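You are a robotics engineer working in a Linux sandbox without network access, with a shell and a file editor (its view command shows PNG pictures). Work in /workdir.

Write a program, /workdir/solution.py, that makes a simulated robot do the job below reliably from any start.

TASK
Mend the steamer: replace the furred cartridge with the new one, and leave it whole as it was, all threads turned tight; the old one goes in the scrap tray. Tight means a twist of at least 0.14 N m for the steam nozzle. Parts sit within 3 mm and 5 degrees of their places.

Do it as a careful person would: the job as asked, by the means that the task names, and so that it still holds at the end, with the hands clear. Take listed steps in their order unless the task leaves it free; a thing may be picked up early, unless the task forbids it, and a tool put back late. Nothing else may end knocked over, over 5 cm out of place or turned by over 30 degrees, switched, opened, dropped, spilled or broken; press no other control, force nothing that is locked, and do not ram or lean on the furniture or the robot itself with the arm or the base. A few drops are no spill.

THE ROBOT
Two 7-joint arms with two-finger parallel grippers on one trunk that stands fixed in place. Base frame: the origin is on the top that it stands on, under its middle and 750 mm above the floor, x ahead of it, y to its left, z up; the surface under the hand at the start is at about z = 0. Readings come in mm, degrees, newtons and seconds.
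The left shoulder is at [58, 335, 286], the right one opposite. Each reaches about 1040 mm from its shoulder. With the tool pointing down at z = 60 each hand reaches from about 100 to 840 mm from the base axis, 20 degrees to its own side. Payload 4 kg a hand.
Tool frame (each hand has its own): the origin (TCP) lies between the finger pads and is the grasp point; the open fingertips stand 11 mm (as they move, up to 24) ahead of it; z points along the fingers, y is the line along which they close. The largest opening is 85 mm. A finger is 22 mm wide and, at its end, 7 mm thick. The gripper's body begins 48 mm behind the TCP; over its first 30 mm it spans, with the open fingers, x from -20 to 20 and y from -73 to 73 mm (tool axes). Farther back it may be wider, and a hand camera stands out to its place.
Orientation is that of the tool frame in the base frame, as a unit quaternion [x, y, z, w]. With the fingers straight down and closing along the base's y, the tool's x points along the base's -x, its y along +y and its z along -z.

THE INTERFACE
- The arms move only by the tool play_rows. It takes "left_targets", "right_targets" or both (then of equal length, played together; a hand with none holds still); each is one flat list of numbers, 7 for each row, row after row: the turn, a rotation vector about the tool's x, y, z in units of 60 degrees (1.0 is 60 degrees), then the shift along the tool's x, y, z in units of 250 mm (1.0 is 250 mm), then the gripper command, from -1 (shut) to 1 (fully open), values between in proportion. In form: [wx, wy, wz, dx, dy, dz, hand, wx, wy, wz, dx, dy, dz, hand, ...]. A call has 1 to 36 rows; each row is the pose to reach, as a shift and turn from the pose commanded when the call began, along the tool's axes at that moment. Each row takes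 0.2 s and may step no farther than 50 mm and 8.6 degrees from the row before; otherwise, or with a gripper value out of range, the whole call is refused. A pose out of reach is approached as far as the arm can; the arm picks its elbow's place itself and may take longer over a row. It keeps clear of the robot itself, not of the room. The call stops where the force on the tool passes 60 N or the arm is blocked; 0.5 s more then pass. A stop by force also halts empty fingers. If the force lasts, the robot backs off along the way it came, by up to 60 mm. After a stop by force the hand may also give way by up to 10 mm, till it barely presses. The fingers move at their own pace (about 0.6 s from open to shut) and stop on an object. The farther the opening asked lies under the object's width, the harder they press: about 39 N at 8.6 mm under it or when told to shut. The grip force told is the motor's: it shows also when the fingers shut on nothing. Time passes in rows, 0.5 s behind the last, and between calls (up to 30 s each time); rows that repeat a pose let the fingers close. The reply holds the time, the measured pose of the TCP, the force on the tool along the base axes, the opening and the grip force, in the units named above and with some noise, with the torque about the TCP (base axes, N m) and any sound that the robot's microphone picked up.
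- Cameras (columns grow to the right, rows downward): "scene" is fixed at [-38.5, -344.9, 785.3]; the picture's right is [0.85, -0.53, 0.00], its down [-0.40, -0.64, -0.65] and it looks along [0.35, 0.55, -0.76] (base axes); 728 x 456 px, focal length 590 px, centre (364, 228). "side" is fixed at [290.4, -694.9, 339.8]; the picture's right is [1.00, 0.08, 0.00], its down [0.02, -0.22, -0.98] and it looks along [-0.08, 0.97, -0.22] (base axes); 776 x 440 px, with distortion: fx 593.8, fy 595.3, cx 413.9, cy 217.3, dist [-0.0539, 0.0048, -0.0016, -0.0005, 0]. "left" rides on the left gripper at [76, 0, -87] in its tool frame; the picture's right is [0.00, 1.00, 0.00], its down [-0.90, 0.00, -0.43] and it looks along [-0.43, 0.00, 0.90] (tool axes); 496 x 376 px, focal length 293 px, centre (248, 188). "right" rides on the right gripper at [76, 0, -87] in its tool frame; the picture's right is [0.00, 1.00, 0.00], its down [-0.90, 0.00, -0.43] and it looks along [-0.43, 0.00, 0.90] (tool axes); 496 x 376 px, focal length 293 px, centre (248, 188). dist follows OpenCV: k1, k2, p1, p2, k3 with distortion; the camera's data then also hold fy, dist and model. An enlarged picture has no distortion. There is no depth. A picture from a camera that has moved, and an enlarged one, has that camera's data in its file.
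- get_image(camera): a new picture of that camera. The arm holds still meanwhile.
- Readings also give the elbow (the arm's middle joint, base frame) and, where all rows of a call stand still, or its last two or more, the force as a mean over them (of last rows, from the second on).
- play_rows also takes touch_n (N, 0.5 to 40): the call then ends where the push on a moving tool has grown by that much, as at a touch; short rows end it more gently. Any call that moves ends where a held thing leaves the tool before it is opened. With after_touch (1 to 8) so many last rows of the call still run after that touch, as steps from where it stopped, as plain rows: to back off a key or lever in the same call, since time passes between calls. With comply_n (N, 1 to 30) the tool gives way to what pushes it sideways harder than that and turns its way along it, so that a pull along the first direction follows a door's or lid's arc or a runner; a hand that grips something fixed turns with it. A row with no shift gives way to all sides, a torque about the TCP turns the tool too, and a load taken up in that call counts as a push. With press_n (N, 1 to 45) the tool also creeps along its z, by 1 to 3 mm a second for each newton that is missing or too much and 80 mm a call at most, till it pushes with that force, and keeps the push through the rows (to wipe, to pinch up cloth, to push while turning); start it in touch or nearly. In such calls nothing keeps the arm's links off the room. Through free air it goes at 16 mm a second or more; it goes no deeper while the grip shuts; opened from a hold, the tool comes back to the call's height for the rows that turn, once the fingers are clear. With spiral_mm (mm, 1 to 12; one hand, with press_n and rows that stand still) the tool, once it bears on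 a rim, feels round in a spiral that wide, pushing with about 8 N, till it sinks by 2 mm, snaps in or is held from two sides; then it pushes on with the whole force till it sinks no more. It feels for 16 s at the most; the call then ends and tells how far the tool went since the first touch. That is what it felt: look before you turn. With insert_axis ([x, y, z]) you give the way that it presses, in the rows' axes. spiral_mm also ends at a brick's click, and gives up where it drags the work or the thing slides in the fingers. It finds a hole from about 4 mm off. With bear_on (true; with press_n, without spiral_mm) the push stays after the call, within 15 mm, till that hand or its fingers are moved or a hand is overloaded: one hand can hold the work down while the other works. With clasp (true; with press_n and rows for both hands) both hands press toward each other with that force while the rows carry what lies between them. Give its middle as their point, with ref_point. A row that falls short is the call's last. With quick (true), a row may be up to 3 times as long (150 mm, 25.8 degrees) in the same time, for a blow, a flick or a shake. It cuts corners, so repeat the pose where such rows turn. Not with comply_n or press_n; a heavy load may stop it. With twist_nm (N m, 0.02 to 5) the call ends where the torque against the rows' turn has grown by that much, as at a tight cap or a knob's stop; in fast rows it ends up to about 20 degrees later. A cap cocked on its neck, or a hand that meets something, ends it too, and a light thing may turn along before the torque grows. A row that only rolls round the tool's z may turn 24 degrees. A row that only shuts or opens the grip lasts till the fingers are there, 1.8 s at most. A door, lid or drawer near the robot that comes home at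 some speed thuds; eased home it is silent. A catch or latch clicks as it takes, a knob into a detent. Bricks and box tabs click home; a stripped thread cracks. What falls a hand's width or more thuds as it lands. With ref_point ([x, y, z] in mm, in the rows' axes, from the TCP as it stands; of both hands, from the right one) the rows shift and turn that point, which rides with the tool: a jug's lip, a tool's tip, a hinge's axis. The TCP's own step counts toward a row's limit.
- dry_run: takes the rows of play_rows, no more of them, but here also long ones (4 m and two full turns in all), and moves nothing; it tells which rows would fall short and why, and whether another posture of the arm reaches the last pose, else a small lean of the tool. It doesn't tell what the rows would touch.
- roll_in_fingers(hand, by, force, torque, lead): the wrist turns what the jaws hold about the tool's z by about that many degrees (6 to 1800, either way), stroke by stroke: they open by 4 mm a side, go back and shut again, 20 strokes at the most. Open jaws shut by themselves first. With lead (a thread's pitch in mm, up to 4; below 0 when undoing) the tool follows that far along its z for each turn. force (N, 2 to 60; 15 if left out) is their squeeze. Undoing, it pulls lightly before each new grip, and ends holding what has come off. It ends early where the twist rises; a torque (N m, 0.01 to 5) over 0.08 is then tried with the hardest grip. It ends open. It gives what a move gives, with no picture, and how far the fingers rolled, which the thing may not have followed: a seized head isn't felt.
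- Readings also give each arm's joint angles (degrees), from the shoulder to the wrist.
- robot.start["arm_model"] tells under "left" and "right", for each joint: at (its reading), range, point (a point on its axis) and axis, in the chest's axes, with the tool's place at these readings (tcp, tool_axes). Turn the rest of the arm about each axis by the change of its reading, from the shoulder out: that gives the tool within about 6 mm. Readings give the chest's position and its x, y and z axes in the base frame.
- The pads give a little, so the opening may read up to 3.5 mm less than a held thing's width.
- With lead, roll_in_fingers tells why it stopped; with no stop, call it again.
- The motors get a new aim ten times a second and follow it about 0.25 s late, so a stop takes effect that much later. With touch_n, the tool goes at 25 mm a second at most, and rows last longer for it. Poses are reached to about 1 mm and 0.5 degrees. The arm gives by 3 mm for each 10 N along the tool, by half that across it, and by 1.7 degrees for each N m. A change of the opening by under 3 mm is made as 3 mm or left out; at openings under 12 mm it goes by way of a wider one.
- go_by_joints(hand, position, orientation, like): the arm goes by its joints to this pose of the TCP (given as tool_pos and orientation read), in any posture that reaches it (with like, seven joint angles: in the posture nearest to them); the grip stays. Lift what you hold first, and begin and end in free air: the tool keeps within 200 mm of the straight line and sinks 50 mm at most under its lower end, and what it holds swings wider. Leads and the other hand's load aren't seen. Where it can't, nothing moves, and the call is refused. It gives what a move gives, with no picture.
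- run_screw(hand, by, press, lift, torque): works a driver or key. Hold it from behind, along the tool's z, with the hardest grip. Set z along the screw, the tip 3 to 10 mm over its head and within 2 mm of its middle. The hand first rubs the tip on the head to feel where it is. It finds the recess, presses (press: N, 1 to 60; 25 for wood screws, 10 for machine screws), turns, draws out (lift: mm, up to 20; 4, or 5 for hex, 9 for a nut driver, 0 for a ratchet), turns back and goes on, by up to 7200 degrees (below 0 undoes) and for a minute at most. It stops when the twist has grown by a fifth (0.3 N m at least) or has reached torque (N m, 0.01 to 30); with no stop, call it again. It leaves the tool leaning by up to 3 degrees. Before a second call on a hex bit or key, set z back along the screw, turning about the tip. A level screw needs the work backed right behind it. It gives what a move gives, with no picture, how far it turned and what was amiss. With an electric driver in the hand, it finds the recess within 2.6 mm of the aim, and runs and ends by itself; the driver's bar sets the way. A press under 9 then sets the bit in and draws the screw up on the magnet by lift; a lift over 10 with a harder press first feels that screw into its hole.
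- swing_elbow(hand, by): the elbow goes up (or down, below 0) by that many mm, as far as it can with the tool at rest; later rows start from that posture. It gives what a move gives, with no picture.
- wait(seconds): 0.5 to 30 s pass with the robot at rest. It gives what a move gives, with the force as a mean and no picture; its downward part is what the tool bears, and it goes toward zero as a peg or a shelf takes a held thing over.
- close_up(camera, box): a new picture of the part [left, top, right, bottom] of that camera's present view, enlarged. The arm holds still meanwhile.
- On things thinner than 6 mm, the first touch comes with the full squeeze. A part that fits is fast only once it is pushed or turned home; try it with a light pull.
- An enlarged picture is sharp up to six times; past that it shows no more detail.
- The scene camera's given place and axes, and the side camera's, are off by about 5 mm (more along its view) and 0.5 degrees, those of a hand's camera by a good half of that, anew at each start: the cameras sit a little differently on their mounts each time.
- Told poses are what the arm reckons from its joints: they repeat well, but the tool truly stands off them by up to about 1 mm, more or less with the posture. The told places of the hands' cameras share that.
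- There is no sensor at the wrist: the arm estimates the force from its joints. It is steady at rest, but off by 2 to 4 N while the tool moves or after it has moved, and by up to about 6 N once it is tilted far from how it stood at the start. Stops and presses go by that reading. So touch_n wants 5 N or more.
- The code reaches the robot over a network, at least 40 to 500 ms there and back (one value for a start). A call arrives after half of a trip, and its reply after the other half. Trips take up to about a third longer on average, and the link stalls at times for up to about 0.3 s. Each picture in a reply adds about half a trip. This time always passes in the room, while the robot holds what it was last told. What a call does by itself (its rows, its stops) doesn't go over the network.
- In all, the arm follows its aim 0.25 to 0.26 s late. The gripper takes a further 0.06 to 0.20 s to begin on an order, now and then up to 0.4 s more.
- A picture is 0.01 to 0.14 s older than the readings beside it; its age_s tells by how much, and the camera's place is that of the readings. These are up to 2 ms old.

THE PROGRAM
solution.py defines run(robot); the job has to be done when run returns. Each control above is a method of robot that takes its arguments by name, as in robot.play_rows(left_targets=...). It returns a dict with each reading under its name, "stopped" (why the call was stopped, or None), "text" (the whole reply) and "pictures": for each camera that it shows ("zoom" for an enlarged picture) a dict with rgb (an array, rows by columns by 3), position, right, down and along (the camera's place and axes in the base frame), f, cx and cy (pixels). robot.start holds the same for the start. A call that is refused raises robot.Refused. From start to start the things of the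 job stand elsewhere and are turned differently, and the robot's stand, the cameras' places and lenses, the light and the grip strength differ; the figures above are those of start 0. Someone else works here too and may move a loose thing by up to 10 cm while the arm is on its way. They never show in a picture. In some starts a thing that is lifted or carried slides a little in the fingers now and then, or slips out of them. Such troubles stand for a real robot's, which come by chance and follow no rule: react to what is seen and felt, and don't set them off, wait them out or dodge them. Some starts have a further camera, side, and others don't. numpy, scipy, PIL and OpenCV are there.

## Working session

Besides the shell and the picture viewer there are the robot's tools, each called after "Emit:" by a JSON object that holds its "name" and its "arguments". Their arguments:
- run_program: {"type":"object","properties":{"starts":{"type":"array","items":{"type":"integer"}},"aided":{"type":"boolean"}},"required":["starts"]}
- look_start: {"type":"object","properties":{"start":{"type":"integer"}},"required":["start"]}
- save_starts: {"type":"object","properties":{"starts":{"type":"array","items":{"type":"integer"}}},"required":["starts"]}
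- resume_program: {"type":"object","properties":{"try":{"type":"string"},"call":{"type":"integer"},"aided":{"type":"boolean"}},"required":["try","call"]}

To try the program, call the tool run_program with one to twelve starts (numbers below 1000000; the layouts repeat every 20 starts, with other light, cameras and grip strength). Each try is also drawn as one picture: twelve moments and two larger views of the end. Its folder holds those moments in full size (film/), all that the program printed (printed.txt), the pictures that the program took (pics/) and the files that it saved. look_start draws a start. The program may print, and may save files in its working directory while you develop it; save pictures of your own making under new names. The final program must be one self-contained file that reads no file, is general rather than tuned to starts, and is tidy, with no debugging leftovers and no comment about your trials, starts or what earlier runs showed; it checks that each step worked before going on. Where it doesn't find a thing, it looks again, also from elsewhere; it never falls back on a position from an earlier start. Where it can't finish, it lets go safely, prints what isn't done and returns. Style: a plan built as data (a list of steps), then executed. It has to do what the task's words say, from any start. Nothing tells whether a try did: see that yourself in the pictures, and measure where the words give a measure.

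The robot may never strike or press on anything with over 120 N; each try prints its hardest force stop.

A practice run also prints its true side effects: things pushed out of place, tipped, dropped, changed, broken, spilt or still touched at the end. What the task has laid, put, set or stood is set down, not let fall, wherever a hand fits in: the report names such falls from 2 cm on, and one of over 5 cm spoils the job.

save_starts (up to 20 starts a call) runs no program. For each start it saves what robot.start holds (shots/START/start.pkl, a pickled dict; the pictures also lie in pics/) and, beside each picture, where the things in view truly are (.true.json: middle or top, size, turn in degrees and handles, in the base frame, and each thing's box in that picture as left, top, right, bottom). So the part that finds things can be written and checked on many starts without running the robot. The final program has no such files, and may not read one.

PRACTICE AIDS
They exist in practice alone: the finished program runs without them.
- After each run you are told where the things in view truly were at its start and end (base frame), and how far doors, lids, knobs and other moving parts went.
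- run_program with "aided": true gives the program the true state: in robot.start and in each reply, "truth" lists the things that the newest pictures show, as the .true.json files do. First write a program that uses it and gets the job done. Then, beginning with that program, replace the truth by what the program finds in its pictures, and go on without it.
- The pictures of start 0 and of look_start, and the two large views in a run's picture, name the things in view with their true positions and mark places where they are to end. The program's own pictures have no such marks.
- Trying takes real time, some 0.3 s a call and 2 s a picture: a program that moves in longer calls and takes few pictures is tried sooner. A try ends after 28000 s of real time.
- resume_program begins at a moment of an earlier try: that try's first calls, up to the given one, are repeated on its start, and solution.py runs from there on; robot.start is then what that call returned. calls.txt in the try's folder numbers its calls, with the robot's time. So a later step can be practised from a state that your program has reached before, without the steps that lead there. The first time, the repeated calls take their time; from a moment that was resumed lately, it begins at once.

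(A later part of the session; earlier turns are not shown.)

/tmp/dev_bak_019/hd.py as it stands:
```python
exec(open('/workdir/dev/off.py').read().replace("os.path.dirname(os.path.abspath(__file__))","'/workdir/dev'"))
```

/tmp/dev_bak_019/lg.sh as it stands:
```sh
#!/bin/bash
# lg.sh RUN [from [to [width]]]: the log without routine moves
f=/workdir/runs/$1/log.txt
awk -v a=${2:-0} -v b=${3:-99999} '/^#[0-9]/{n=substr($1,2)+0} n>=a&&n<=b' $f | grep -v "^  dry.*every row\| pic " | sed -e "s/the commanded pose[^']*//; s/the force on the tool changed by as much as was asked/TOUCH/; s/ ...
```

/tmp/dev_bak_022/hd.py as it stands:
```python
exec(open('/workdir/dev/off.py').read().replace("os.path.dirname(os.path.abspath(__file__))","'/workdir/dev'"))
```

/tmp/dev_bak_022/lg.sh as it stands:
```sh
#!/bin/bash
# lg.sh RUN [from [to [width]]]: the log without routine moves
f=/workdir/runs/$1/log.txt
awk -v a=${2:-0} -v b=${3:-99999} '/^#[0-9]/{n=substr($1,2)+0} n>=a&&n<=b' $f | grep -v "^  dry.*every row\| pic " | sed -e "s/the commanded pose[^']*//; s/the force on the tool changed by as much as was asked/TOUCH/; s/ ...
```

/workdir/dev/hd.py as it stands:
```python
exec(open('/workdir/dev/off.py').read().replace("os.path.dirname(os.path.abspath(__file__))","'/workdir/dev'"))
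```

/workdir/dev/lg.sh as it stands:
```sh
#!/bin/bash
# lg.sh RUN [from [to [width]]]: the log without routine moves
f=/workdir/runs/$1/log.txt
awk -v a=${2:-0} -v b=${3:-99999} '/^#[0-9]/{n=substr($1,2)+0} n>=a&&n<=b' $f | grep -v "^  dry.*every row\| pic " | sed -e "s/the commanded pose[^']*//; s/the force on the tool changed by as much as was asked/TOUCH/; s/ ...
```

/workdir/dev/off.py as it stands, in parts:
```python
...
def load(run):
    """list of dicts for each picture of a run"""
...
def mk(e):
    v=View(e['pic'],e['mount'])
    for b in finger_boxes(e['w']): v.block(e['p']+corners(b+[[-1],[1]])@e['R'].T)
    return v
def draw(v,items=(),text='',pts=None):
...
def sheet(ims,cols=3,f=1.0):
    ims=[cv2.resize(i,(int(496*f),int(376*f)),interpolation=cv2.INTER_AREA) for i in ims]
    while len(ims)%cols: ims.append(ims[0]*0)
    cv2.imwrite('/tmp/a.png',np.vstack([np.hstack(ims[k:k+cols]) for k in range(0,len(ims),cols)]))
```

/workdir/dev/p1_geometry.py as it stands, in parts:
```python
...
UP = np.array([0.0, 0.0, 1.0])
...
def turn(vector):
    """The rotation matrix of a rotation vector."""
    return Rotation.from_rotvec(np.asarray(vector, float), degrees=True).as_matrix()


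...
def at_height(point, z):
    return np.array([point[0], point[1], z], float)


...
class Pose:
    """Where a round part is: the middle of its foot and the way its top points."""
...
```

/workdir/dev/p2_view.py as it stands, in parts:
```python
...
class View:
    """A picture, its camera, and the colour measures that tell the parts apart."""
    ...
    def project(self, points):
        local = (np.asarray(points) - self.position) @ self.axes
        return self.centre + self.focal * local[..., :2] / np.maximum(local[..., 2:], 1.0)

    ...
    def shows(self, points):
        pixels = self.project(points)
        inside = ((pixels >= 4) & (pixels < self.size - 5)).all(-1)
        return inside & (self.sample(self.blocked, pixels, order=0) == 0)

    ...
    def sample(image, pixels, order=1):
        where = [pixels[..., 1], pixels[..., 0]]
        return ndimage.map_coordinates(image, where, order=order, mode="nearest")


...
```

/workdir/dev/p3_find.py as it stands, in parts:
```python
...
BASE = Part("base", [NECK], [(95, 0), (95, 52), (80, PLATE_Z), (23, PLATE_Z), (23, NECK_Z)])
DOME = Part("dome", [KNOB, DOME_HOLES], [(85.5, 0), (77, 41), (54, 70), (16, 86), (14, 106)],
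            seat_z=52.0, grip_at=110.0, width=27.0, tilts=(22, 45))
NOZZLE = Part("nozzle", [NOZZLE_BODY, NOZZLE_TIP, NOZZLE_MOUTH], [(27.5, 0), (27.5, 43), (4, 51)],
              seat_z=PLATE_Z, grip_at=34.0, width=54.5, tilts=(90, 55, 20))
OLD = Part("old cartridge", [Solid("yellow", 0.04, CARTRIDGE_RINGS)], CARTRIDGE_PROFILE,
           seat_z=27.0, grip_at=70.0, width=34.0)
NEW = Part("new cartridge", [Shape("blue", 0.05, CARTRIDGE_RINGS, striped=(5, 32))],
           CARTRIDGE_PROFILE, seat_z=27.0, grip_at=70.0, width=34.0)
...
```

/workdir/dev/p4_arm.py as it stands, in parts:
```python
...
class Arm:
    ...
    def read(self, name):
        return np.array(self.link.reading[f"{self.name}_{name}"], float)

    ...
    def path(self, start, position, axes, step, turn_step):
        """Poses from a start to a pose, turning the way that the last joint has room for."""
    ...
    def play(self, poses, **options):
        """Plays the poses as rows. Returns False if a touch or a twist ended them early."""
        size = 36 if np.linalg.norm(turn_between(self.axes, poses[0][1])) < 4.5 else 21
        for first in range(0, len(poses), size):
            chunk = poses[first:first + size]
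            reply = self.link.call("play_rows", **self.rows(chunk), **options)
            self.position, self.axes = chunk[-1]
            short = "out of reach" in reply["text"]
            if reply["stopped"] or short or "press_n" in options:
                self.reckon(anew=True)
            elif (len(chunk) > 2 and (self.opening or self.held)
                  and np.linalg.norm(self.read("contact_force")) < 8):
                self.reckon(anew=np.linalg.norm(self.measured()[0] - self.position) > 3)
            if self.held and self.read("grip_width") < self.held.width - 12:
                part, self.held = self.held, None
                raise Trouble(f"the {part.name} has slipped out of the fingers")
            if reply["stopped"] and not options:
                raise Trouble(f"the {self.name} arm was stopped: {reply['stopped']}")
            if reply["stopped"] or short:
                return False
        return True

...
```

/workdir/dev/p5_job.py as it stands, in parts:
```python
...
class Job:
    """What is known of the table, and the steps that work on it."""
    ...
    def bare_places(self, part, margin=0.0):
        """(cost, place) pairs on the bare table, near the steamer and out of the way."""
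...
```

```bash
cd /workdir/dev; ./lg.sh 032_start2808 56 110 230 | cut -c1-240 | head -90; cat off.py
```

```text
#56 line_up>travel r t=106.2 p=[247. -68.4 232.2] e=[-0.29 -0.1 0.2 ] y=-124 l=[-0.05 0.1 ] F=[ 1.3 -0.7 -2. ] Tz=-0.08 w=49.1 q7=-8 
 SIGHT dome True 1 1.0 1.0 [247. -68.13 105. ] tilt=0.0 TRUE c=[248.0, -69.0, 105.0] tilt=0 yaw=-127.0
#58 pick_up>grasp r t=107.8 p=[247. -68.2 231.8] e=[-0. -0.07 -0.2 ] y=-124 l=[-0.05 0.1 ] F=[ 1.3 -0.7 -1.8] Tz=-0.08 w=49.1 q7=-8 
#59 grasp>feel r t=111.5 p=[247. -68.1 161.7] e=[-0. 0.03 -0.3 ] y=-124 l=[-0.05 0.1 ] F=[ 1.8 -2.2 -0.6] Tz=0.08 w=49.1 q7=-16 {'touch_n': 10.0} 
 SIGHT dome True 1 0.97 0.97 [247.29 -68.11 105. ] tilt=0.0 TRUE c=[248.0, -69.0, 105.0] tilt=0 yaw=-127.0
#61 pick_up>grasp r t=113.1 p=[247. -68.2 161.8] e=[-0.29 -0.09 -0.2 ] y=-125 l=[-0.05 0.1 ] F=[ 1.4 -1.4 -1. ] Tz=0.15 w=49.1 q7=-17 
#62 shut_on>grip r t=114.6 p=[247.8 -68.9 162. ] e=[ 0.51 -0.79 0. ] y=-125 l=[-0.15 0.05] F=[ 3.1 -3.7 0. ] Tz=0.2 w=26.5 q7=-17 
#63 pick_up>lift r t=117.2 p=[247.3 -68.6 178.1] e=[ 0.01 -0.49 0.1 ] y=-125 l=[-0.05 0.1 ] F=[ 0.4 -0.8 -4.2] Tz=-0.12 w=26.5 q7=-14 ['heard: pop']
#64 pick_up>lift r t=119.5 p=[247.8 -68. 209.8] e=[ 0.51 0.11 -12.2 ] y=-125 l=[ 0. -0.] F=[-0.3 -1.4 -1.2] Tz=-0.12 w=0.0 q7=-11 ['row9: the held thing left the tool; ']
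!!!!! TROUBLE the dome has slipped out of the fingers
===== draw back
#65 recover>rest l t=120.6 p=[330. 620.4 379.6] e=[ 0. 0.4 -0.4] y=-133 l=[-0.05 0.11] F=[-0.4 2.1 -0.3] Tz=-0.06 w=85.3 q7=2 
#66 recover>grip r t=122.0 p=[247.8 -68. 209.7] e=[ 0. 0. -0.1] y=-125 l=[-0.05 0.1 ] F=[-0.3 -1.4 -1.6] Tz=-0.1 w=55.6 q7=-11 
#67 recover r t=123.8 p=[247.4 -68.1 260.1] e=[-0.4 -0.1 0.3] y=-125 l=[ 0. -0.] F=[ 1.2 -0.5 -2.1] Tz=-0.11 w=55.6 q7=-6 
===== set the dome aside
 SIGHT dome True 1 1.0 1.0 [247.36 -68.09 106.63] tilt=0.2 TRUE c=[248.0, -69.0, 106.0] tilt=0 yaw=-128.0
#71 line_up>travel r t=127.2 p=[247.9 -68.4 233.9] e=[ 0.12 -0.23 0.27] y=-125 l=[-0.05 0.1 ] F=[ 1.2 -1.7 -1.8] Tz=0.1 w=48.9 q7=-8 
 SIGHT dome True 1 1.0 1.0 [247.37 -68.37 106.59] tilt=0.2 TRUE c=[248.0, -69.0, 106.0] tilt=0 yaw=-128.0
#73 pick_up>grasp r t=128.8 p=[247.9 -68.3 233.9] e=[0.11 0.16 0.31] y=-125 l=[-0.05 0.1 ] F=[ 1.3 -1.7 -1.8] Tz=0.1 w=48.9 q7=-8 
#74 grasp>feel r t=132.5 p=[247.6 -68.4 163.5] e=[ 0.04 0.01 -0.09] y=-125 l=[-0.11 0.2 ] F=[-0.9 0.3 -2.3] Tz=0.07 w=48.9 q7=-16 {'touch_n': 10.0} 
 SIGHT dome True 1 0.96 0.96 [247.65 -67.77 106.68] tilt=0.3 TRUE c=[248.0, -69.0, 106.0] tilt=0 yaw=-128.0
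#76 shut_on>grip r t=134.5 p=[247.7 -68.3 163.7] e=[0.13 0.11 0.14] y=-125 l=[-0.05 0.1 ] F=[-0.8 0.4 -2. ] Tz=0.05 w=26.5 q7=-16 
#77 pick_up>lift r t=137.0 p=[247.7 -68.8 179.3] e=[ 0.09 -0.42 -0.26] y=-125 l=[-0.05 0.1 ] F=[-0.2 0.2 -5.2] Tz=-0.12 w=26.5 q7=-14 
#78 pick_up>lift r t=138.6 p=[247.9 -69. 195.9] e=[ 0.17 -0.68 -27.66] y=-125 l=[ 0. -0.] F=[ 0.6 -0.3 -1.5] Tz=-0.08 w=0.0 q7=-12 ['row5: the held thing left the tool; ']
!!!!! TROUBLE the dome has slipped out of the fingers
===== draw back
#79 recover>rest l t=139.6 p=[330. 620.4 379.6] e=[ 0. 0.4 -0.4] y=-133 l=[-0.05 0.11] F=[-0.3 1.9 -0.4] Tz=-0.07 w=85.3 q7=2 
#80 recover>grip r t=141.3 p=[247.9 -69. 195.8] e=[ 0. 0. -0.1] y=-125 l=[-0.05 0.1 ] F=[ 0.2 -0.4 -1.2] Tz=-0.07 w=55.9 q7=-12 
#81 recover r t=143.2 p=[247.9 -69. 246. ] e=[0. 0. 0.1] y=-125 l=[ 0. -0.] F=[ 0.6 -1.6 -1.7] Tz=-0.05 w=55.9 q7=-7 
===== set the dome aside
 SIGHT dome True 1 1.0 1.0 [247.04 -68.37 106.75] tilt=0.2 TRUE c=[248.0, -69.0, 106.0] tilt=0 yaw=-129.0
#85 line_up>travel r t=146.6 p=[247.4 -67.8 233.5] e=[-0.04 0.61 -0.25] y=-125 l=[-0.05 0.1 ] F=[ 0.5 -1.7 -0.5] Tz=0.09 w=48.9 q7=-8 
 SIGHT dome True 1 1.0 1.0 [247.11 -68.65 106.57] tilt=0.2 TRUE c=[248.0, -69.0, 106.0] tilt=0 yaw=-129.0
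#87 pick_up>grasp r t=148.3 p=[248.1 -68.5 233.5] e=[ 0.57 0.19 -0.07] y=-125 l=[-0.05 0.1 ] F=[ 0. -1.9 0. ] Tz=0.06 w=48.9 q7=-8 
#88 grasp>feel r t=151.9 p=[247.2 -68.3 163.1] e=[-0.1 0.37 -0.47] y=-125 l=[-0.05 0.1 ] F=[ 1.8 -1. -1.6] Tz=0.04 w=48.9 q7=-16 {'touch_n': 10.0} 
 SIGHT dome True 1 0.96 0.96 [247.25 -68.39 106.8 ] tilt=0.4 TRUE c=[248.0, -69.0, 106.0] tilt=0 yaw=-129.0
#90 shut_on>grip r t=154.5 p=[247.3 -68.2 163.4] e=[ 0.03 0.35 -0.02] y=-125 l=[-0.05 0.1 ] F=[ 2.2 -1.2 -1.7] Tz=0.05 w=26.5 q7=-16 
#91 pick_up>lift r t=157.0 p=[247.2 -68.7 179.6] e=[-0.11 -0.18 0.18] y=-125 l=[-0.05 0.1 ] F=[ 1.3 -1.6 -3. ] Tz=-0.08 w=26.5 q7=-14 
#92 pick_up>lift r t=160.0 p=[247.6 -68.6 224.2] e=[ 0.17 -0.17 0.78] y=-125 l=[-0.05 0.1 ] F=[ 1.8 -1.9 -3.9] Tz=-0.05 w=26.5 q7=-9 
#93 lift>rise r t=161.1 p=[247.3 -68.6 235.5] e=[-0.17 -0.14 0.31] y=-125 l=[-0.05 0.1 ] F=[ 0.8 -2.2 -3.9] Tz=-0.03 w=26.5 q7=-8 
 HOLD dome 1 0.98 [ -0.33 0.05 109.6 ] [ 0. 0. -1.] -> [ 0.04 -0.43 110.4 ] [ 0. 0. -1.] [246.94 -68.3 178.1 ] tilt=0.2 TRUE c=[247.0, -69.0, 178.0] tilt=0 yaw=-129.0
!!!!! TROUBLE there is no room to set down the dome
===== draw back
#95 recover>rest l t=163.1 p=[330. 620.4 379.6] e=[ 0. 0.4 -0.4] y=-133 l=[-0.05 0.11] F=[-0.3 2.1 -0.3] Tz=-0.07 w=85.3 q7=2 
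#96 recover r t=164.9 p=[248.1 -68.3 285.2] e=[0.51 0.14 0.01] y=-125 l=[-0.05 0.1 ] F=[ 0.7 0.9 -4.1] Tz=-0.13 w=26.5 q7=-4 
===== set the dome aside
 HOLD dome 1 0.98 [ 0.04 -0.43 110.4 ] [ 0. 0. -1.] -> [ 0.31 -0.94 110.41] [ 0. -0. -1.] [247.38 -67.54 227.79] tilt=0.1 TRUE c=[248.0, -69.0, 228.0] tilt=0 yaw=-129.0
!!!!! TROUBLE there is no room to set down the dome
===== draw back
#98 recover>rest l t=166.7 p=[330. 620.4 379.6] e=[ 0. 0.4 -0.4] y=-133 l=[-0.05 0.11] F=[-0.3 2. -0.4] Tz=-0.08 w=85.3 q7=2 
#99 recover r t=168.6 p=[248.4 -68.5 334.9] e=[ 0.61 -0.11 -0.3 ] y=-125 l=[-0.05 0.1 ] F=[ 0.6 0.3 -3. ] Tz=-0.13 w=26.5 q7=-2 
===== set the dome aside
 HOLD dome 1 0.98 [ 0.31 -0.94 110.41] [ 0. -0. -1.] -> [ 0.02 -0.53 109.49] [ 0. -0. -1.] [247.9 -68.07 278.41] tilt=0.3 TRUE c=[248.0, -69.0, 278.0] tilt=0 yaw=-129.0
!!!!! TROUBLE there is no room to set down the dome
===== draw back
#101 recover>rest l t=170.5 p=[330. 620.4 379.6] e=[ 0. 0.4 -0.4] y=-133 l=[-0.05 0.11] F=[-0.4 2.1 -0.3] Tz=-0.06 w=85.3 q7=2 
===== set the dome aside
 HOLD dome 1 0.96 [ 0.02 -0.53 109.49] [ 0. -0. -1.] -> [ -0.13 -0.38 109.87] [ 0. -0. -1.] [247.86 -68.11 278.33] tilt=0.3 TRUE c=[248.0, -69.0, 278.0] tilt=0 yaw=-129.0
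!!!!! TROUBLE there is no room to set down the dome
===== draw back
#103 recover>rest l t=172.4 p=[330. 620.4 379.5] e=[ 0. 0.4 -0.5] y=-133 l=[-0.05 0.11] F=[-0.3 2. -0.3] Tz=-0.06 w=85.3 q7=2 
===== set the dome aside
 HOLD dome 1 0.97 [ -0.13 -0.38 109.87] [ 0. -0. -1.] -> [ -0.19 -0.32 109.86] [ 0. -0. -1.] [247.88 -68.16 278.34] tilt=0.4 TRUE c=[248.0, -69.0, 278.0] tilt=0 yaw=-129.0
!!!!! TROUBLE there is no room to set down the dome
===== draw back
#105 recover>rest l t=174.2 p=[330. 620.4 379.5] e=[ 0. 0.4 -0.5] y=-133 l=[-0.05 0.11] F=[-0.3 1.9 -0.3] Tz=-0.06 w=85.3 q7=2 
===== set the dome aside
 HOLD dome 1 0.97 [ -0.19 -0.32 109.86] [ 0. -0. -1.] -> [ -0.17 -0.32 109.88] [ 0. -0. -1.] [247.88 -68.14 278.32] tilt=0.4 TRUE c=[248.0, -69.0, 278.0] tilt=0 yaw=-129.0
!!!!! TROUBLE there is no room to set down the dome
===== draw back
#107 recover>rest l t=176.1 p=[330. 620.4 379.5] e=[ 0. 0.4 -0.5] y=-133 l=[-0.05 0.11] F=[-0.4 2. -0.4] Tz=-0.07 w=85.3 q7=2 
===== let go
 HOLD dome 1 0.97 [ -0.17 -0.32 109.88] [ 0. -0. -1.] -> [ -0.2 -0.3 109.87] [ 0. -0. -1.] [247.88 -68.16 278.33] tilt=0.4 TRUE c=[248.0, -69.0, 278.0] tilt=0 yaw=-129.0
!!!!! TROUBLE there is no room to set down the dome
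"""offline helpers"""
import pickle,glob,time,sys,os
_d=os.path.dirname(os.path.abspath(__file__))
exec(''.join(open(_d+'/'+f).read() for f in ('p1_geometry.py','p2_view.py','p3_find.py','p4_arm.py','p5_job.py')))
np.set_printoptions(precision=2,suppress=True,linewidth=200)
def load(run):
    """list of dicts for each picture of a run"""
    d=f'{_d}/../runs/{run}'
    start,rec=pickle.load(open(d+'/rec.pkl','rb'))
    import re as _re
    log=open(d+'/log.txt').read()
    mounts=[np.array(m.split(),float) for m in _re.findall(r'MOUNT \[([^\]]*)\]',log)]
    out=[];last=start;truth={};n=1
    for control,kw,r,where in rec:
        n+=1
        if 'left_tool_pos' in r: last=r
        for t in r.get('truth') or []:
            if 'centre' in t and 'size' in t: truth[t['name']]=t
        if control in('get_image','close_up'):
            h=kw['camera']; pic=r['pictures']['zoom' if control=='close_up' else h]
            mount=(mounts[0] if (h=='right')==(run<'017') else mounts[-1]) if mounts else np.zeros(6)
            out.append(dict(n=n,where=where,pic=pic,hand=h,p=np.array(last[h+'_tool_pos']),R=Rotation.from_quat(last[h+'_orientation']).as_matrix(),w=last[h+'_grip_width'],truth=dict(truth),mount=mount,zoom=control=='close_up'))
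    return out
def mk(e):
    v=View(e['pic'],e['mount'])
    for b in finger_boxes(e['w']): v.block(e['p']+corners(b+[[-1],[1]])@e['R'].T)
    return v
def draw(v,items=(),text='',pts=None):
    im=(255*(v.rgb/255)**0.6).astype(np.uint8)[:,:,::-1].copy()
    im[v.blocked>0,2]=np.minimum(im[v.blocked>0,2],215)+40
    for shapes,pose in items:
      for sh in shapes:
        if type(sh) is Holes:
          for p in v.project(sh.match(v,pose,1).points): cv2.circle(im,tuple(np.round(p*8).astype(int)),9,(0,255,0),-1,shift=3)
        else:
          for p in v.project(sh.outline(v,pose,40)[0]): cv2.circle(im,tuple(np.round(np.clip(p,-1e4,1e4)*8).astype(int)),7,(0,255,0),-1,shift=3)
    if pts is not None:
        for p in pts: cv2.circle(im,tuple(np.round(p*8).astype(int)),10,(0,255,255),-1,shift=3)
    cv2.putText(im,str(text),(4,14),0,0.5,(0,255,255),1)
    return im
def sheet(ims,cols=3,f=1.0):
    ims=[cv2.resize(i,(int(496*f),int(376*f)),interpolation=cv2.INTER_AREA) for i in ims]
    while len(ims)%cols: ims.append(ims[0]*0)
    cv2.imwrite('/tmp/a.png',np.vstack([np.hstack(ims[k:k+cols]) for k in range(0,len(ims),cols)]))
```

```bash
cd /workdir/dev; cat > t50.py <<'E'
exec(open('/workdir/dev/hd.py').read())
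class A: pass
def fakejob(run):
    E=load(run); ov=[e for e in E if e['where'] in('survey','survey>look') and not e['zoom']]
    if not ov: print(set(e['where'] for e in E))
    j=Job.__new__(Job); j.overviews=[mk(e) for e in ov[:3]]; T=ov[-1]['truth']
    j.arm,j.idle=A(),A(); j.arm.shoulder=np.array([58,-335,286.]); j.idle.shoulder=np.array([58,335,286.])
    c=np.array(T['cap steamer']['centre']); j.spoilt=[]
    j.poses={p:Pose(at_height(c,p.seat_z)) for p in (BASE,OLD,NOZZLE)}
    j.poses[NEW]=Pose(at_height(T['new cartridge']['centre'],0)); j.tray=None
    return j,T
if __name__=='__main__':
  j,T=fakejob(sys.argv[1])
  ims=[]
  for tol in (0.03,0.07):
    for v in j.overviews:
        smooth = np.log(cv2.GaussianBlur(v.rgb, (0, 0), 1.0) + 8)
        slope = np.linalg.norm(np.gradient(smooth, axis=(0, 1)), axis=0).max(-1)
        im=draw(v,text=tol); im[slope>tol]=(0,0,255); ims.append(im)
  ims=[draw(v) for v in j.overviews]+ims
  sheet(ims,3,0.85)
  print(j.bare_places(DOME))
E
python3 t50.py 032_start2808
```

```text
[]
```

View /tmp/a.png

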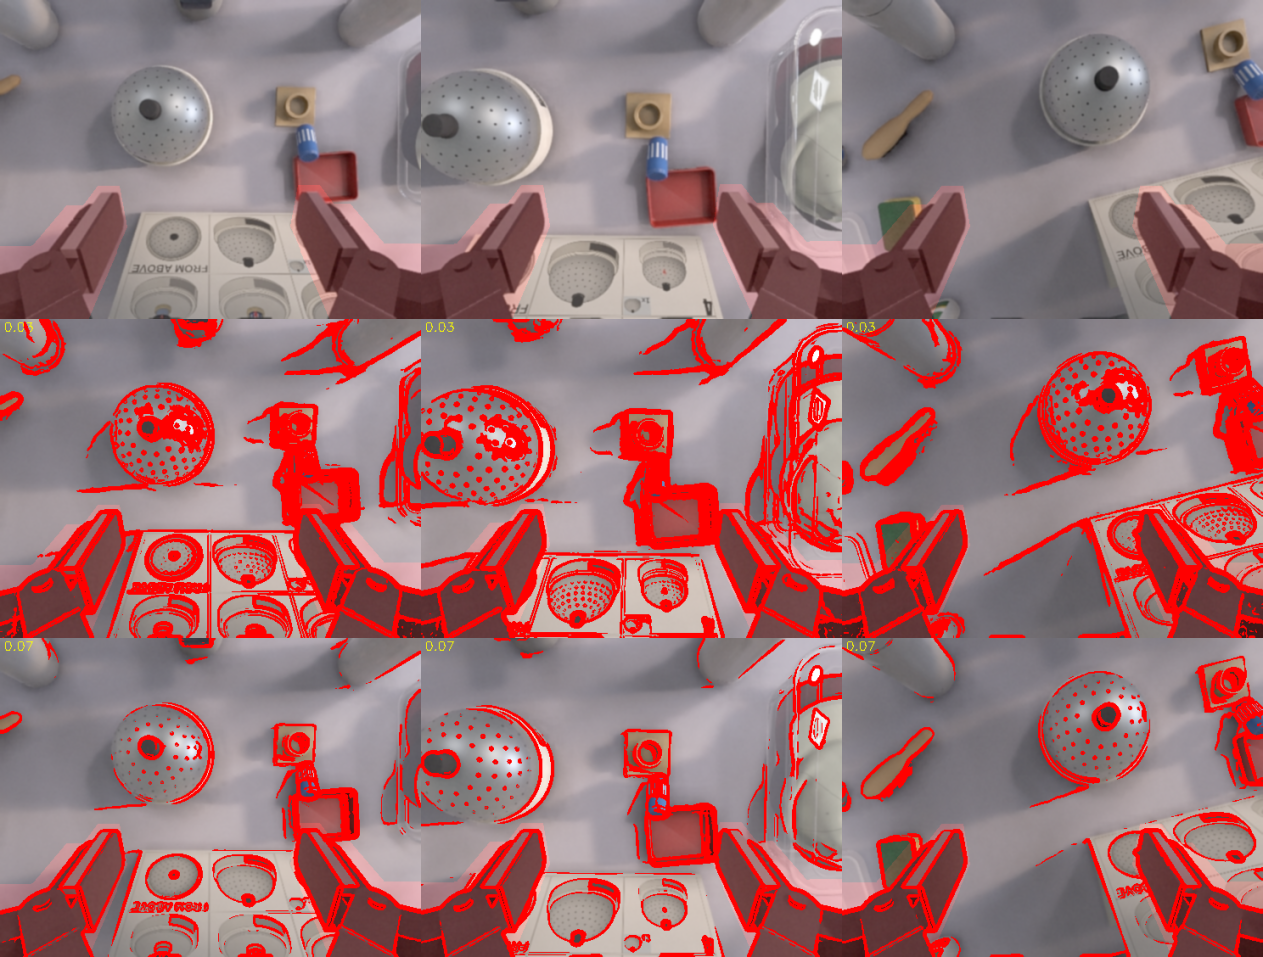

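```bash
cd /workdir/dev; cat > t51.py <<'E'
exec(open('/workdir/dev/t50.py').read().split("if __name__")[0])
runs=[os.path.basename(d) for d in sorted(glob.glob('/workdir/runs/0[1-9][0-9]_start*')) if os.path.exists(d+'/rec.pkl') and os.path.basename(d)>='018']
D={}
for r in runs:
    try:
        E=load(r); ov=[e for e in E if e['where'] in('survey','survey>look') and not e['zoom']][:3]
    except Exception as ex: print(r,ex); continue
    if len(ov)==3:
        T=dict(E[-1]['truth']); T.update(ov[-1]['truth'])
        D[r]=(ov,T)
print(len(D), len(set(r.split('start')[1] for r in D)))
pickle.dump(D,open('/tmp/overviews.pkl','wb'))
ov,T=D['032_start2808']
for n,t in T.items(): print(n,t['centre'],t['size'],t['yaw'])
E
python3 t51.py; df -h /workdir | tail -1
```

```text
74 50
cap steamer [248.0, -69.0, 36.0] [190.0, 190.0, 72.0] -127.0
new cartridge [299.0, 211.0, 33.0] [34.0, 34.0, 70.0] -58.0
steam dome [248.0, -69.0, 105.0] [171.0, 171.0, 106.0] -127.0
cap steamer leaflet [542.0, 85.0, 133.0] [420.0, 193.0, 265.0] -91.0
scrap tray [370.0, 256.0, 15.0] [120.0, 100.0, 30.0] -85.0
lid of the empty box [495.0, -665.0, 100.0] [233.0, 367.0, 15.0] -92.0
box lid [263.0, 508.0, 100.0] [233.0, 367.0, 15.0] -88.0
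cartridge board [225.0, 198.0, 12.0] [80.0, 80.0, 24.0] -92.0
spray bottle [600.0, -485.0, 135.0] [111.0, 58.0, 270.0] -70.0
cap brush [209.0, -428.0, 16.0] [175.0, 38.0, 32.0] -62.0
storage box [263.0, 508.0, 50.0] [224.0, 358.0, 100.0] -88.0
empty storage box [495.0, -665.0, 50.0] [224.0, 358.0, 100.0] -92.0
/dev/vda        252G   11G   71G  13% /
```

```bash
cd /workdir/dev; cat > t52.py <<'E'
exec(open('/workdir/dev/hd.py').read())
D=pickle.load(open('/tmp/overviews.pkl','rb'))
def true_room(T,places):
    out=np.full(len(places),1e3); who=np.array(['']*len(places),object)
    for n,t in T.items():
        if n in('furred cartridge','steam nozzle','steam dome') or 'baseball' in n: continue
        c=np.array(t['centre']); d=(places-c)
        if n=='cap steamer': r=np.hypot(d[:,0],d[:,1])-95
        else:
            l=d@turn(t['yaw']*UP); r=np.linalg.norm(np.maximum(np.abs(l[:,:2])-np.array(t['size'][:2])/2,0),axis=1)
        who[r<out]=n; out=np.minimum(out,r)
    return out,who
def bare2(view, places, tolerance, ctol):
    smooth = np.log(cv2.GaussianBlur(view.rgb, (0, 0), 1.0) + 8)
    slope = np.linalg.norm(np.gradient(smooth, axis=(0, 1)), axis=0).max(-1)
    hue = smooth - smooth.mean(-1, keepdims=True)
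    hs = np.linalg.norm(np.gradient(hue, axis=(0, 1)), axis=0).max(-1)
    busy = cv2.dilate(((slope > tolerance)|(hs>ctol)).astype(np.uint8), np.ones((3, 3), np.uint8))
    cell, origin = 4.0, np.array([-100.0, -700.0])
    grid = np.zeros((225, 350, 3))
    grid[..., :2] = origin + cell * np.moveaxis(np.indices(grid.shape[:2]), 0, -1)
    bare = view.shows(grid) & (view.sample(busy, view.project(grid), order=0) == 0)
    room = cell * ndimage.distance_transform_edt(bare)
    return view.sample(room, ((places[:, :2] - origin) / cell)[:, ::-1])
if __name__=='__main__':
  places = np.array([(x, y, 0.0) for x in range(170, 480, 10) for y in range(-420, 430, 10)])
  reach=np.linalg.norm((places-[58,-335,0])[:,:2],axis=1); places=places[(reach>265)&(reach<620)]
  seen=set()
  for r,(ov,T) in D.items():
    s=r.split('start')[1]
    if s in seen: continue
    seen.add(s)
    V=[mk(e) for e in ov]; tr,who=true_room(T,places); c=np.array(T['cap steamer']['centre'])
    known=np.hypot(*(places-c)[:,:2].T)-95
    known=np.minimum(known,np.hypot(*(places-T['new cartridge']['centre'])[:,:2].T)-107)
    line=f"{r[4:]:10s} true {np.minimum(tr,known).max()-85.5:4.0f} |"
    for tol,ct in [(0.03,9),(0.045,9),(0.07,9),(0.1,0.02),(0.15,0.02),(9,0.02)]:
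        room=np.minimum(np.max([bare2(v,places,tol,ct) for v in V],0)+8,known)-85.5
        ok=room>18
        line+=f" {room.max():4.0f}/"+(f"{tr[ok].min()-85.5:<4.0f}" if ok.any() else '-   ')
    print(line)
E
python3 t52.py
```

```text
start13    true   94 |   18/53     23/15     32/11     42/7      42/4      42/4   
start15    true   87 |   18/-      26/10     51/10     51/7      64/-74    88/-86 
start16    true  111 |   57/20     62/14     63/8      62/10     62/10     62/-86 
start17    true   83 |   48/19     48/16     48/14     48/14     48/14     48/14  
start18    true   80 |   31/53     31/53     31/17     49/8      50/-9     58/-86 
start19    true   78 |   26/21     31/11     31/11     32/-9     37/-19    46/-86 
start4     true   90 |   41/13     52/13     52/9      52/4      52/0      52/0   
start5     true   87 |   51/20     55/13     56/13     57/7      57/2      57/-86 
start7     true   74 |   37/26     37/17     37/17     37/17     37/7      37/-86 
start9     true  101 |   66/21     77/14     77/14     77/5      77/5      77/-76 
start11    true   89 |   36/53     36/14     48/12     48/9      48/9      48/-86 
start100   true   97 |   17/-      23/14     31/11     36/11     36/11     62/-86 
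start104   true   90 |   40/13     54/10     54/9      54/7      54/7      54/1   
start105   true   87 |   44/19     47/13     47/13     47/7      48/6      48/-86 
start108   true  111 |   40/20     47/16     47/14     48/11     48/11     59/-86 
start113   true   94 |   27/53     28/53     33/7      46/2      46/-3     46/-66 
start114   true   95 |   34/17     58/12     58/10     58/12     58/12     58/12  
start115   true   87 |   43/16     43/16     43/12     43/6      43/-4     81/-86 
start117   true   83 |   26/58     29/39     39/19     39/14     39/10     39/-86 
start118   true   80 |   45/19     52/10     52/8      52/4      52/-1     52/-10 
start119   true   78 |   22/21     42/14     42/11     43/-9     43/-19    58/-86 
start0     true   97 |    8/-      27/16     34/11     34/11     34/7      56/-86 
start2     true  118 |   46/17     47/15     62/9      62/8      62/8      63/-86 
start1     true  115 |   47/15     47/14     67/10     67/-4     67/-4     67/-54 
start6     true   80 |   37/23     69/-26    71/-26    71/-36    72/-55    95/-86 
start10    true  108 |   50/17     60/13     62/11     62/8      62/8      62/8   
start14    true   95 |   33/13     56/12     59/12     59/12     59/12     59/12  
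start3     true   99 |   20/32     40/12     40/11     42/11     43/4      51/-86 
start40    true   98 |   26/21     28/12     32/8      32/8      34/5      60/-86 
start41    true  115 |   47/16     56/11     68/11     68/6      68/-44    68/-86 
start42    true  118 |   40/22     51/17     54/12     54/12     55/8      55/-86 
start43    true   99 |   19/23     35/18     35/11     35/11     38/4      38/0   
start44    true   90 |   46/18     55/13     55/9      55/4      55/0      80/-77 
start45    true   87 |   41/13     45/7      45/6      45/2      45/2      45/-86 
start46    true   80 |   40/17     64/10     64/9      64/8      64/-1     64/-63 
start47    true   74 |   25/40     26/40     26/17     26/10     26/7      61/-86 
start48    true  111 |   31/27     42/16     43/11     44/11     45/7      59/-86 
start49    true  101 |   71/16     74/16     77/10     77/8      79/5      79/-78 
start50    true  108 |   65/21     70/13     70/13     70/8      70/4      70/-3  
start51    true   89 |   50/14     51/11     51/11     51/9      51/-1     92/-86 
start52    true   89 |   12/-      40/31     40/21     40/21     40/21     46/-86 
start53    true   94 |   30/18     42/11     42/11     42/7      43/-25    91/-86 
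start54    true   95 |   35/13     37/12     49/12     52/1      52/1      61/-86 
start55    true   87 |   44/12     47/9      47/9      47/6      49/-4     49/-86 
start56    true  111 |   27/53     34/41     52/14     55/11     55/11     55/-86 
start57    true   83 |   38/19     38/19     38/16     38/16     38/16     38/-86 
start58    true   80 |   31/53     31/11     47/9      47/4      47/-42    84/-86 
start59    true   78 |   23/21     30/11     35/11     35/-9     40/-19    81/-86 
start2707  true   74 |   33/29     33/14     33/10     33/10     33/5      33/-26 
start2808  true  111 |   -2/-       7/-      15/-      42/18     44/14     59/-86 
```

```bash
cd /workdir/dev; cat > t53.py <<'E'
exec(open('/workdir/dev/t52.py').read().split("if __name__")[0])
cell, origin = 4.0, np.array([-100.0, -700.0])
grid = np.zeros((225, 350, 3)); grid[..., :2] = origin + cell * np.moveaxis(np.indices(grid.shape[:2]), 0, -1)
def mask(view,tolerance,ctol,R):
    smooth = np.log(cv2.GaussianBlur(view.rgb, (0, 0), 1.0) + 8)
    slope = np.linalg.norm(np.gradient(smooth, axis=(0, 1)), axis=0).max(-1)
    hue = smooth - smooth.mean(-1, keepdims=True)
    hs = np.linalg.norm(np.gradient(hue, axis=(0, 1)), axis=0).max(-1)
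    busy = cv2.dilate(((slope > tolerance)|(hs>ctol)).astype(np.uint8), np.ones((3, 3), np.uint8))
    bare = view.shows(grid) & (view.sample(busy, view.project(grid), order=0) == 0)
    core = cell*ndimage.distance_transform_edt(bare) > R
    return cell*ndimage.distance_transform_edt(~core) <= R
def union(V,places,tol,ct,R):
    m=np.any([mask(v,tol,ct,R) for v in V],0)
    return View.sample(cell*ndimage.distance_transform_edt(m),((places[:, :2] - origin) / cell)[:, ::-1]),m
if __name__=='__main__':
  places = np.array([(x, y, 0.0) for x in range(170, 480, 10) for y in range(-420, 430, 10)])
  reach=np.linalg.norm((places-[58,-335,0])[:,:2],axis=1); places=places[(reach>265)&(reach<620)]
  seen=set(); rows=[]
  cfg=[(0.03,0.02,40),(0.045,0.02,40),(0.07,0.02,40),(0.1,0.02,40),(0.07,0.012,40),(0.1,0.012,40)]
  for r,(ov,T) in D.items():
    s=r.split('start')[1]
    if s in seen: continue
    seen.add(s)
    V=[mk(e) for e in ov]; tr,who=true_room(T,places); c=np.array(T['cap steamer']['centre'])
    known=np.hypot(*(places-c)[:,:2].T)-95
    known=np.minimum(known,np.hypot(*(places-T['new cartridge']['centre'])[:,:2].T)-107)
    line=f"{r[4:]:10s} |"; row=[]
    for tol,ct,R in cfg:
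        room=np.minimum(union(V,places,tol,ct,R)[0]+8,known)-85.5
        cost=np.linalg.norm(places-at_height(c,0),axis=1)-2*np.minimum(room,45)
        order=[i for i in np.argsort(cost) if room[i]>18][:40:8]
        row.append((room.max(),tr[order].min()-85.5 if order else np.nan))
        line+=f" {room.max():4.0f}/"+(f"{tr[order].min()-85.5:<4.0f}" if order else '-   ')+(who[order[np.argmin(tr[order])]][:12] if order and row[-1][1]<8 else '')
    rows.append(row)
    if np.nanmin(np.array(row)[:,1])<10 or row[1][0]<28: print(line)
  rows=np.array(rows); print('room min',rows[...,0].min(0),'median',np.median(rows[...,0],0)); print('true min',np.nanmin(rows[...,1],0))
E
python3 t53.py
```

```text
start18    |   39/46     45/31     50/10     70/19     47/21     67/29  
start19    |   26/21     49/21     49/11     53/1   cap steamer    49/17     49/17  
start7     |   45/29     52/22     54/24     55/10     52/43     52/43  
start115   |   72/29     73/16     77/25     78/6   cap steamer    73/16     73/16  
start119   |   26/21     50/14     50/17     52/1   cap steamer    50/16     50/16  
start6     |   63/4   form foot   72/-6  form foot   74/-16 form foot   78/-16 form foot   72/14     72/14  
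start47    |   39/18     52/15     55/10     55/8   cap steamer    55/10     55/10  
start2707  |   43/35     53/18     55/10     55/26     55/19     55/19  
start2808  |    3/-      10/-      23/53     63/46     23/53     63/52  
room min [ 3.13 10.39 22.61 48.91 22.61 46.56] median [57.57 64.08 69.74 70.46 68.8  68.8 ]
true min [  4.5   -5.5  -15.5  -15.5    9.84   9.84]
```

```bash
cd /workdir/dev; cat > t54.py <<'E'
exec(open('/workdir/dev/t53.py').read().split("if __name__")[0])
out=[]
for r,(ov,T) in D.items():
    v=mk(ov[2]); pts=grid.reshape(-1,3); pts=pts[(pts[:,0]>150)&(pts[:,0]<440)&(pts[:,1]<-100)&(pts[:,1]>-350)]
    c=np.array(T['cap steamer']['centre'])
    pts=pts[(np.hypot(*(pts-c)[:,:2].T)>150)&v.shows(pts)]
    smooth = np.log(cv2.GaussianBlur(v.rgb, (0, 0), 1.0) + 8)
    slope = np.linalg.norm(np.gradient(smooth, axis=(0, 1)), axis=0).max(-1)
    hue = smooth - smooth.mean(-1, keepdims=True)
    hs = np.linalg.norm(np.gradient(hue, axis=(0, 1)), axis=0).max(-1)
    out.append((r,np.median(v.sample(hs,v.project(pts))),np.percentile(v.sample(hs,v.project(pts)),90),np.median(v.sample(slope,v.project(pts))),np.median(v.sample(v.rgb.mean(-1),v.project(pts)))))
out.sort(key=lambda x:-x[1])
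for o in out[:4]+out[-2:]: print(o[0],np.array(o[1:])*[1000,1000,1000,1])
print(sorted(set(n for _,T in D.values() for n in T)))
for r,(ov,T) in D.items():
    if 'form foot' in T: print(r,[(n,t['centre'],t['size']) for n,t in T.items() if 'form' in n])
E
python3 t54.py
```

```text
Traceback (most recent call last):
  File "/workdir/dev/t54.py", line 1, in <module>
    exec(open('/workdir/dev/t53.py').read().split("if __name__")[0])
    ~~~~^^^^^^^^^^^^^^^^^^^^^^^^^^^^^^^^^^^^^^^^^^^^^^^^^^^^^^^^^^^^
  File "<string>", line 1
    exec(open('/workdir/dev/t52.py').read().split("
                                                  ^
SyntaxError: unterminated string literal (detected at line 1)
```

```bash
cd /workdir/dev; sed -i '1s/split("if __name__")/split("\\nif __name__")/' t54.py; python3 t54.py
```

```text
026_start13 [ 3.52  5.46 10.15 69.19]
024_start13 [ 3.27  5.    9.32 75.04]
028_start13 [ 3.17  4.98  9.14 76.69]
023_start13 [ 3.15  4.97  9.17 76.58]
030_start59 [ 0.9   1.38  4.23 94.66]
030_start54 [ 0.89  1.37  4.14 89.38]
['box lid', 'cap brim', 'cap brush', 'cap steamer', 'cap steamer leaflet', 'cartridge board', 'clamp board', 'empty storage box', 'form foot', 'furred cartridge', 'lid of the empty box', 'lint roller', 'new cartridge', 'scrap tray', 'spray bottle', 'star knob', 'steam dome', 'steam nozzle', 'stop sleeve', 'storage box', 'upper mould', 'washer']
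020_start11 [('form foot', [350.0, -5.0, -286.0], [150.0, 150.0, 227.0])]
025_start11 [('form foot', [350.0, -5.0, -286.0], [150.0, 150.0, 227.0])]
026_start6 [('form foot', [350.0, -5.0, -286.0], [150.0, 150.0, 227.0])]
```

View /workdir/runs/031_start2707/film.png

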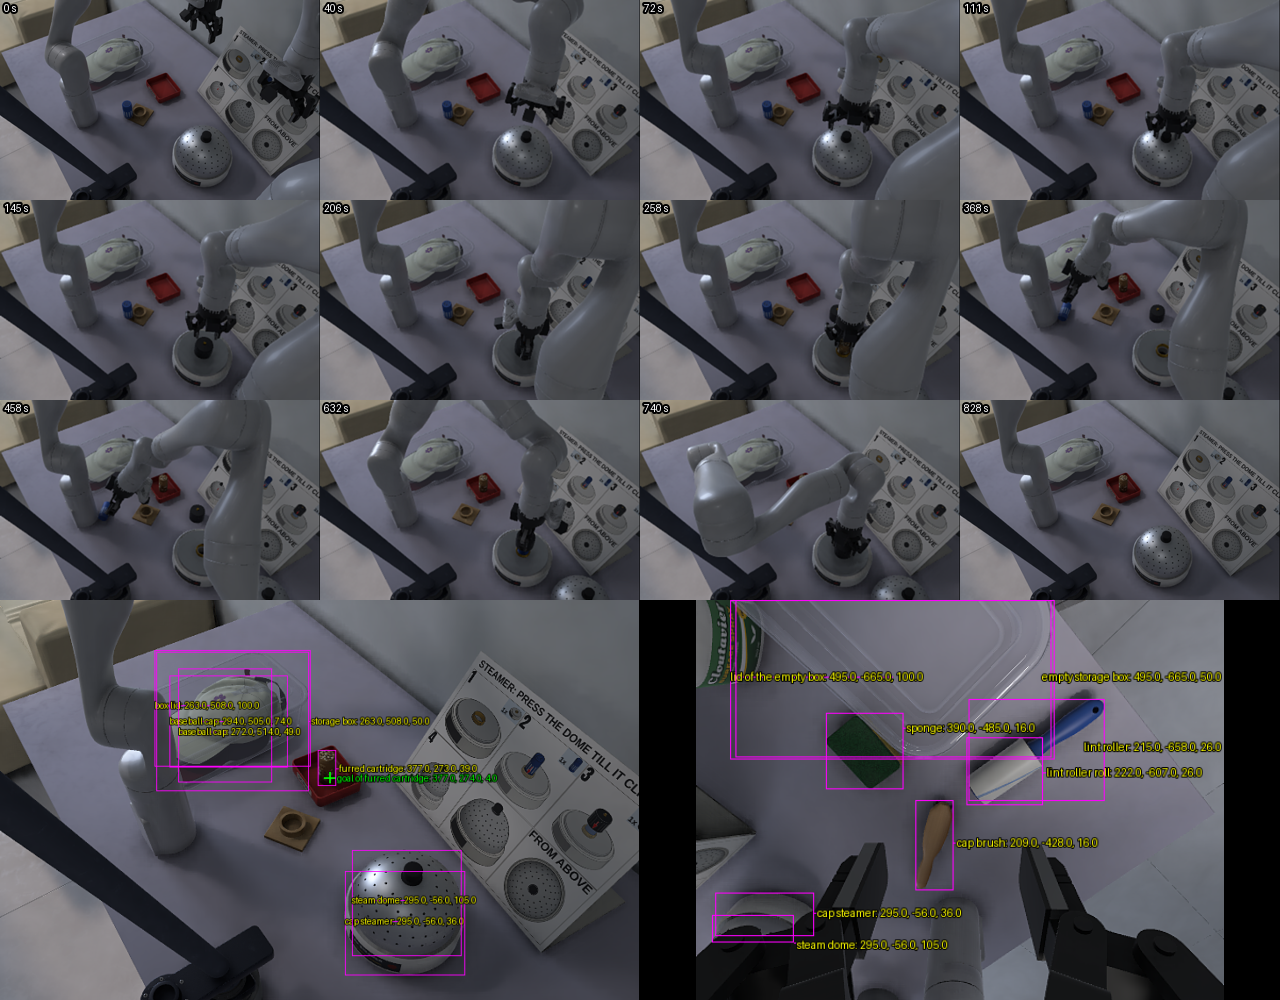

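```bash
cd /workdir/runs/031_start2707; awk '{print $1,$2,$4}' calls.txt | sed -n 160,300p | awk '{if($3==p){c++}else{if(p)printf "%s@%s %s x%d; ",n,t,p,c; p=$3;n=$1;t=$2;c=1}}END{print n,t,p,c}' | sed 's/play_rows/P/g;s/close_up/Z/g;s/dry_run/D/g;s/get_image/I/g'; ls pics | grep png | sed -n 38,80p | tr '\n' ' '
```

```text
160@297.1 P x2; 162@301.1 Z x1; 163@303.0 P x6; 169@312.5 I x1; 170@313.1 Z x1; 171@315.5 P x3; 174@329.9 go_by_joints x1; 175@330.4 I x1; 176@331.1 Z x1; 177@336.8 P x2; 179@340.4 I x1; 180@341.0 Z x1; 181@346.3 P x2; 183@349.9 D x1; 184@358.0 P x2; 186@362.8 Z x1; 187@363.4 D x1; 188@368.3 P x2; 190@372.4 Z x1; 191@373.7 P x2; 193@377.7 Z x1; 194@379.9 P x4; 198@385.2 Z x1; 199@386.2 D x28; 227@397.5 P x3; 230@401.5 I x1; 231@402.1 Z x1; 232@404.5 P x3; 235@417.1 I x1; 236@417.7 Z x1; 237@423.0 P x2; 239@426.4 I x1; 240@427.0 Z x1; 241@432.3 P x2; 243@435.9 D x1; 244@444.1 P x2; 246@449.2 Z x1; 247@449.8 D x1; 248@454.7 P x2; 250@458.9 Z x1; 251@460.1 P x2; 253@464.2 Z x1; 254@466.4 P x4; 258@475.7 Z x1; 259@476.5 D x1; 260@478.2 P x3; 263@482.4 Z x1; 264@483.7 P x6; 270@498.7 D x1; 271@500.4 P x3; 274@506.9 Z x1; 275@508.2 P x2; 277@512.3 Z x1; 278@514.5 P x4; 282@522.6 Z x1; 283@523.2 D x2; 285@524.6 P x3; 288@532.1 Z x1; 289@533.4 P x8; 297@550.5 D x1; 298@555.6 P x2; 300 557.6 Z 1
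160_zoom.png 168_right.png 169_zoom.png 172_zoom.png 183_zoom.png 184_right.png 188_zoom.png 191_zoom.png 194_zoom.png 202_right.png 203_zoom.png 209_left.png 210_zoom.png 213_left.png 214_zoom.png 221_zoom.png 226_zoom.png 229_zoom.png 234_zoom.png 267_right.png 268_zoom.png 273_left.png 274_zoom.png 277_left.png 278_zoom.png 285_zoom.png 290_zoom.png 293_zoom.png 298_zoom.png 303_zoom.png 315_zoom.png 319_zoom.png 324_zoom.png 330_zoom.png 343_zoom.png 344_zoom.png 357_zoom.png 369_zoom.png 373_zoom.png 376_zoom.png 383_zoom.png 384_zoom.png 392_zoom.png 
```

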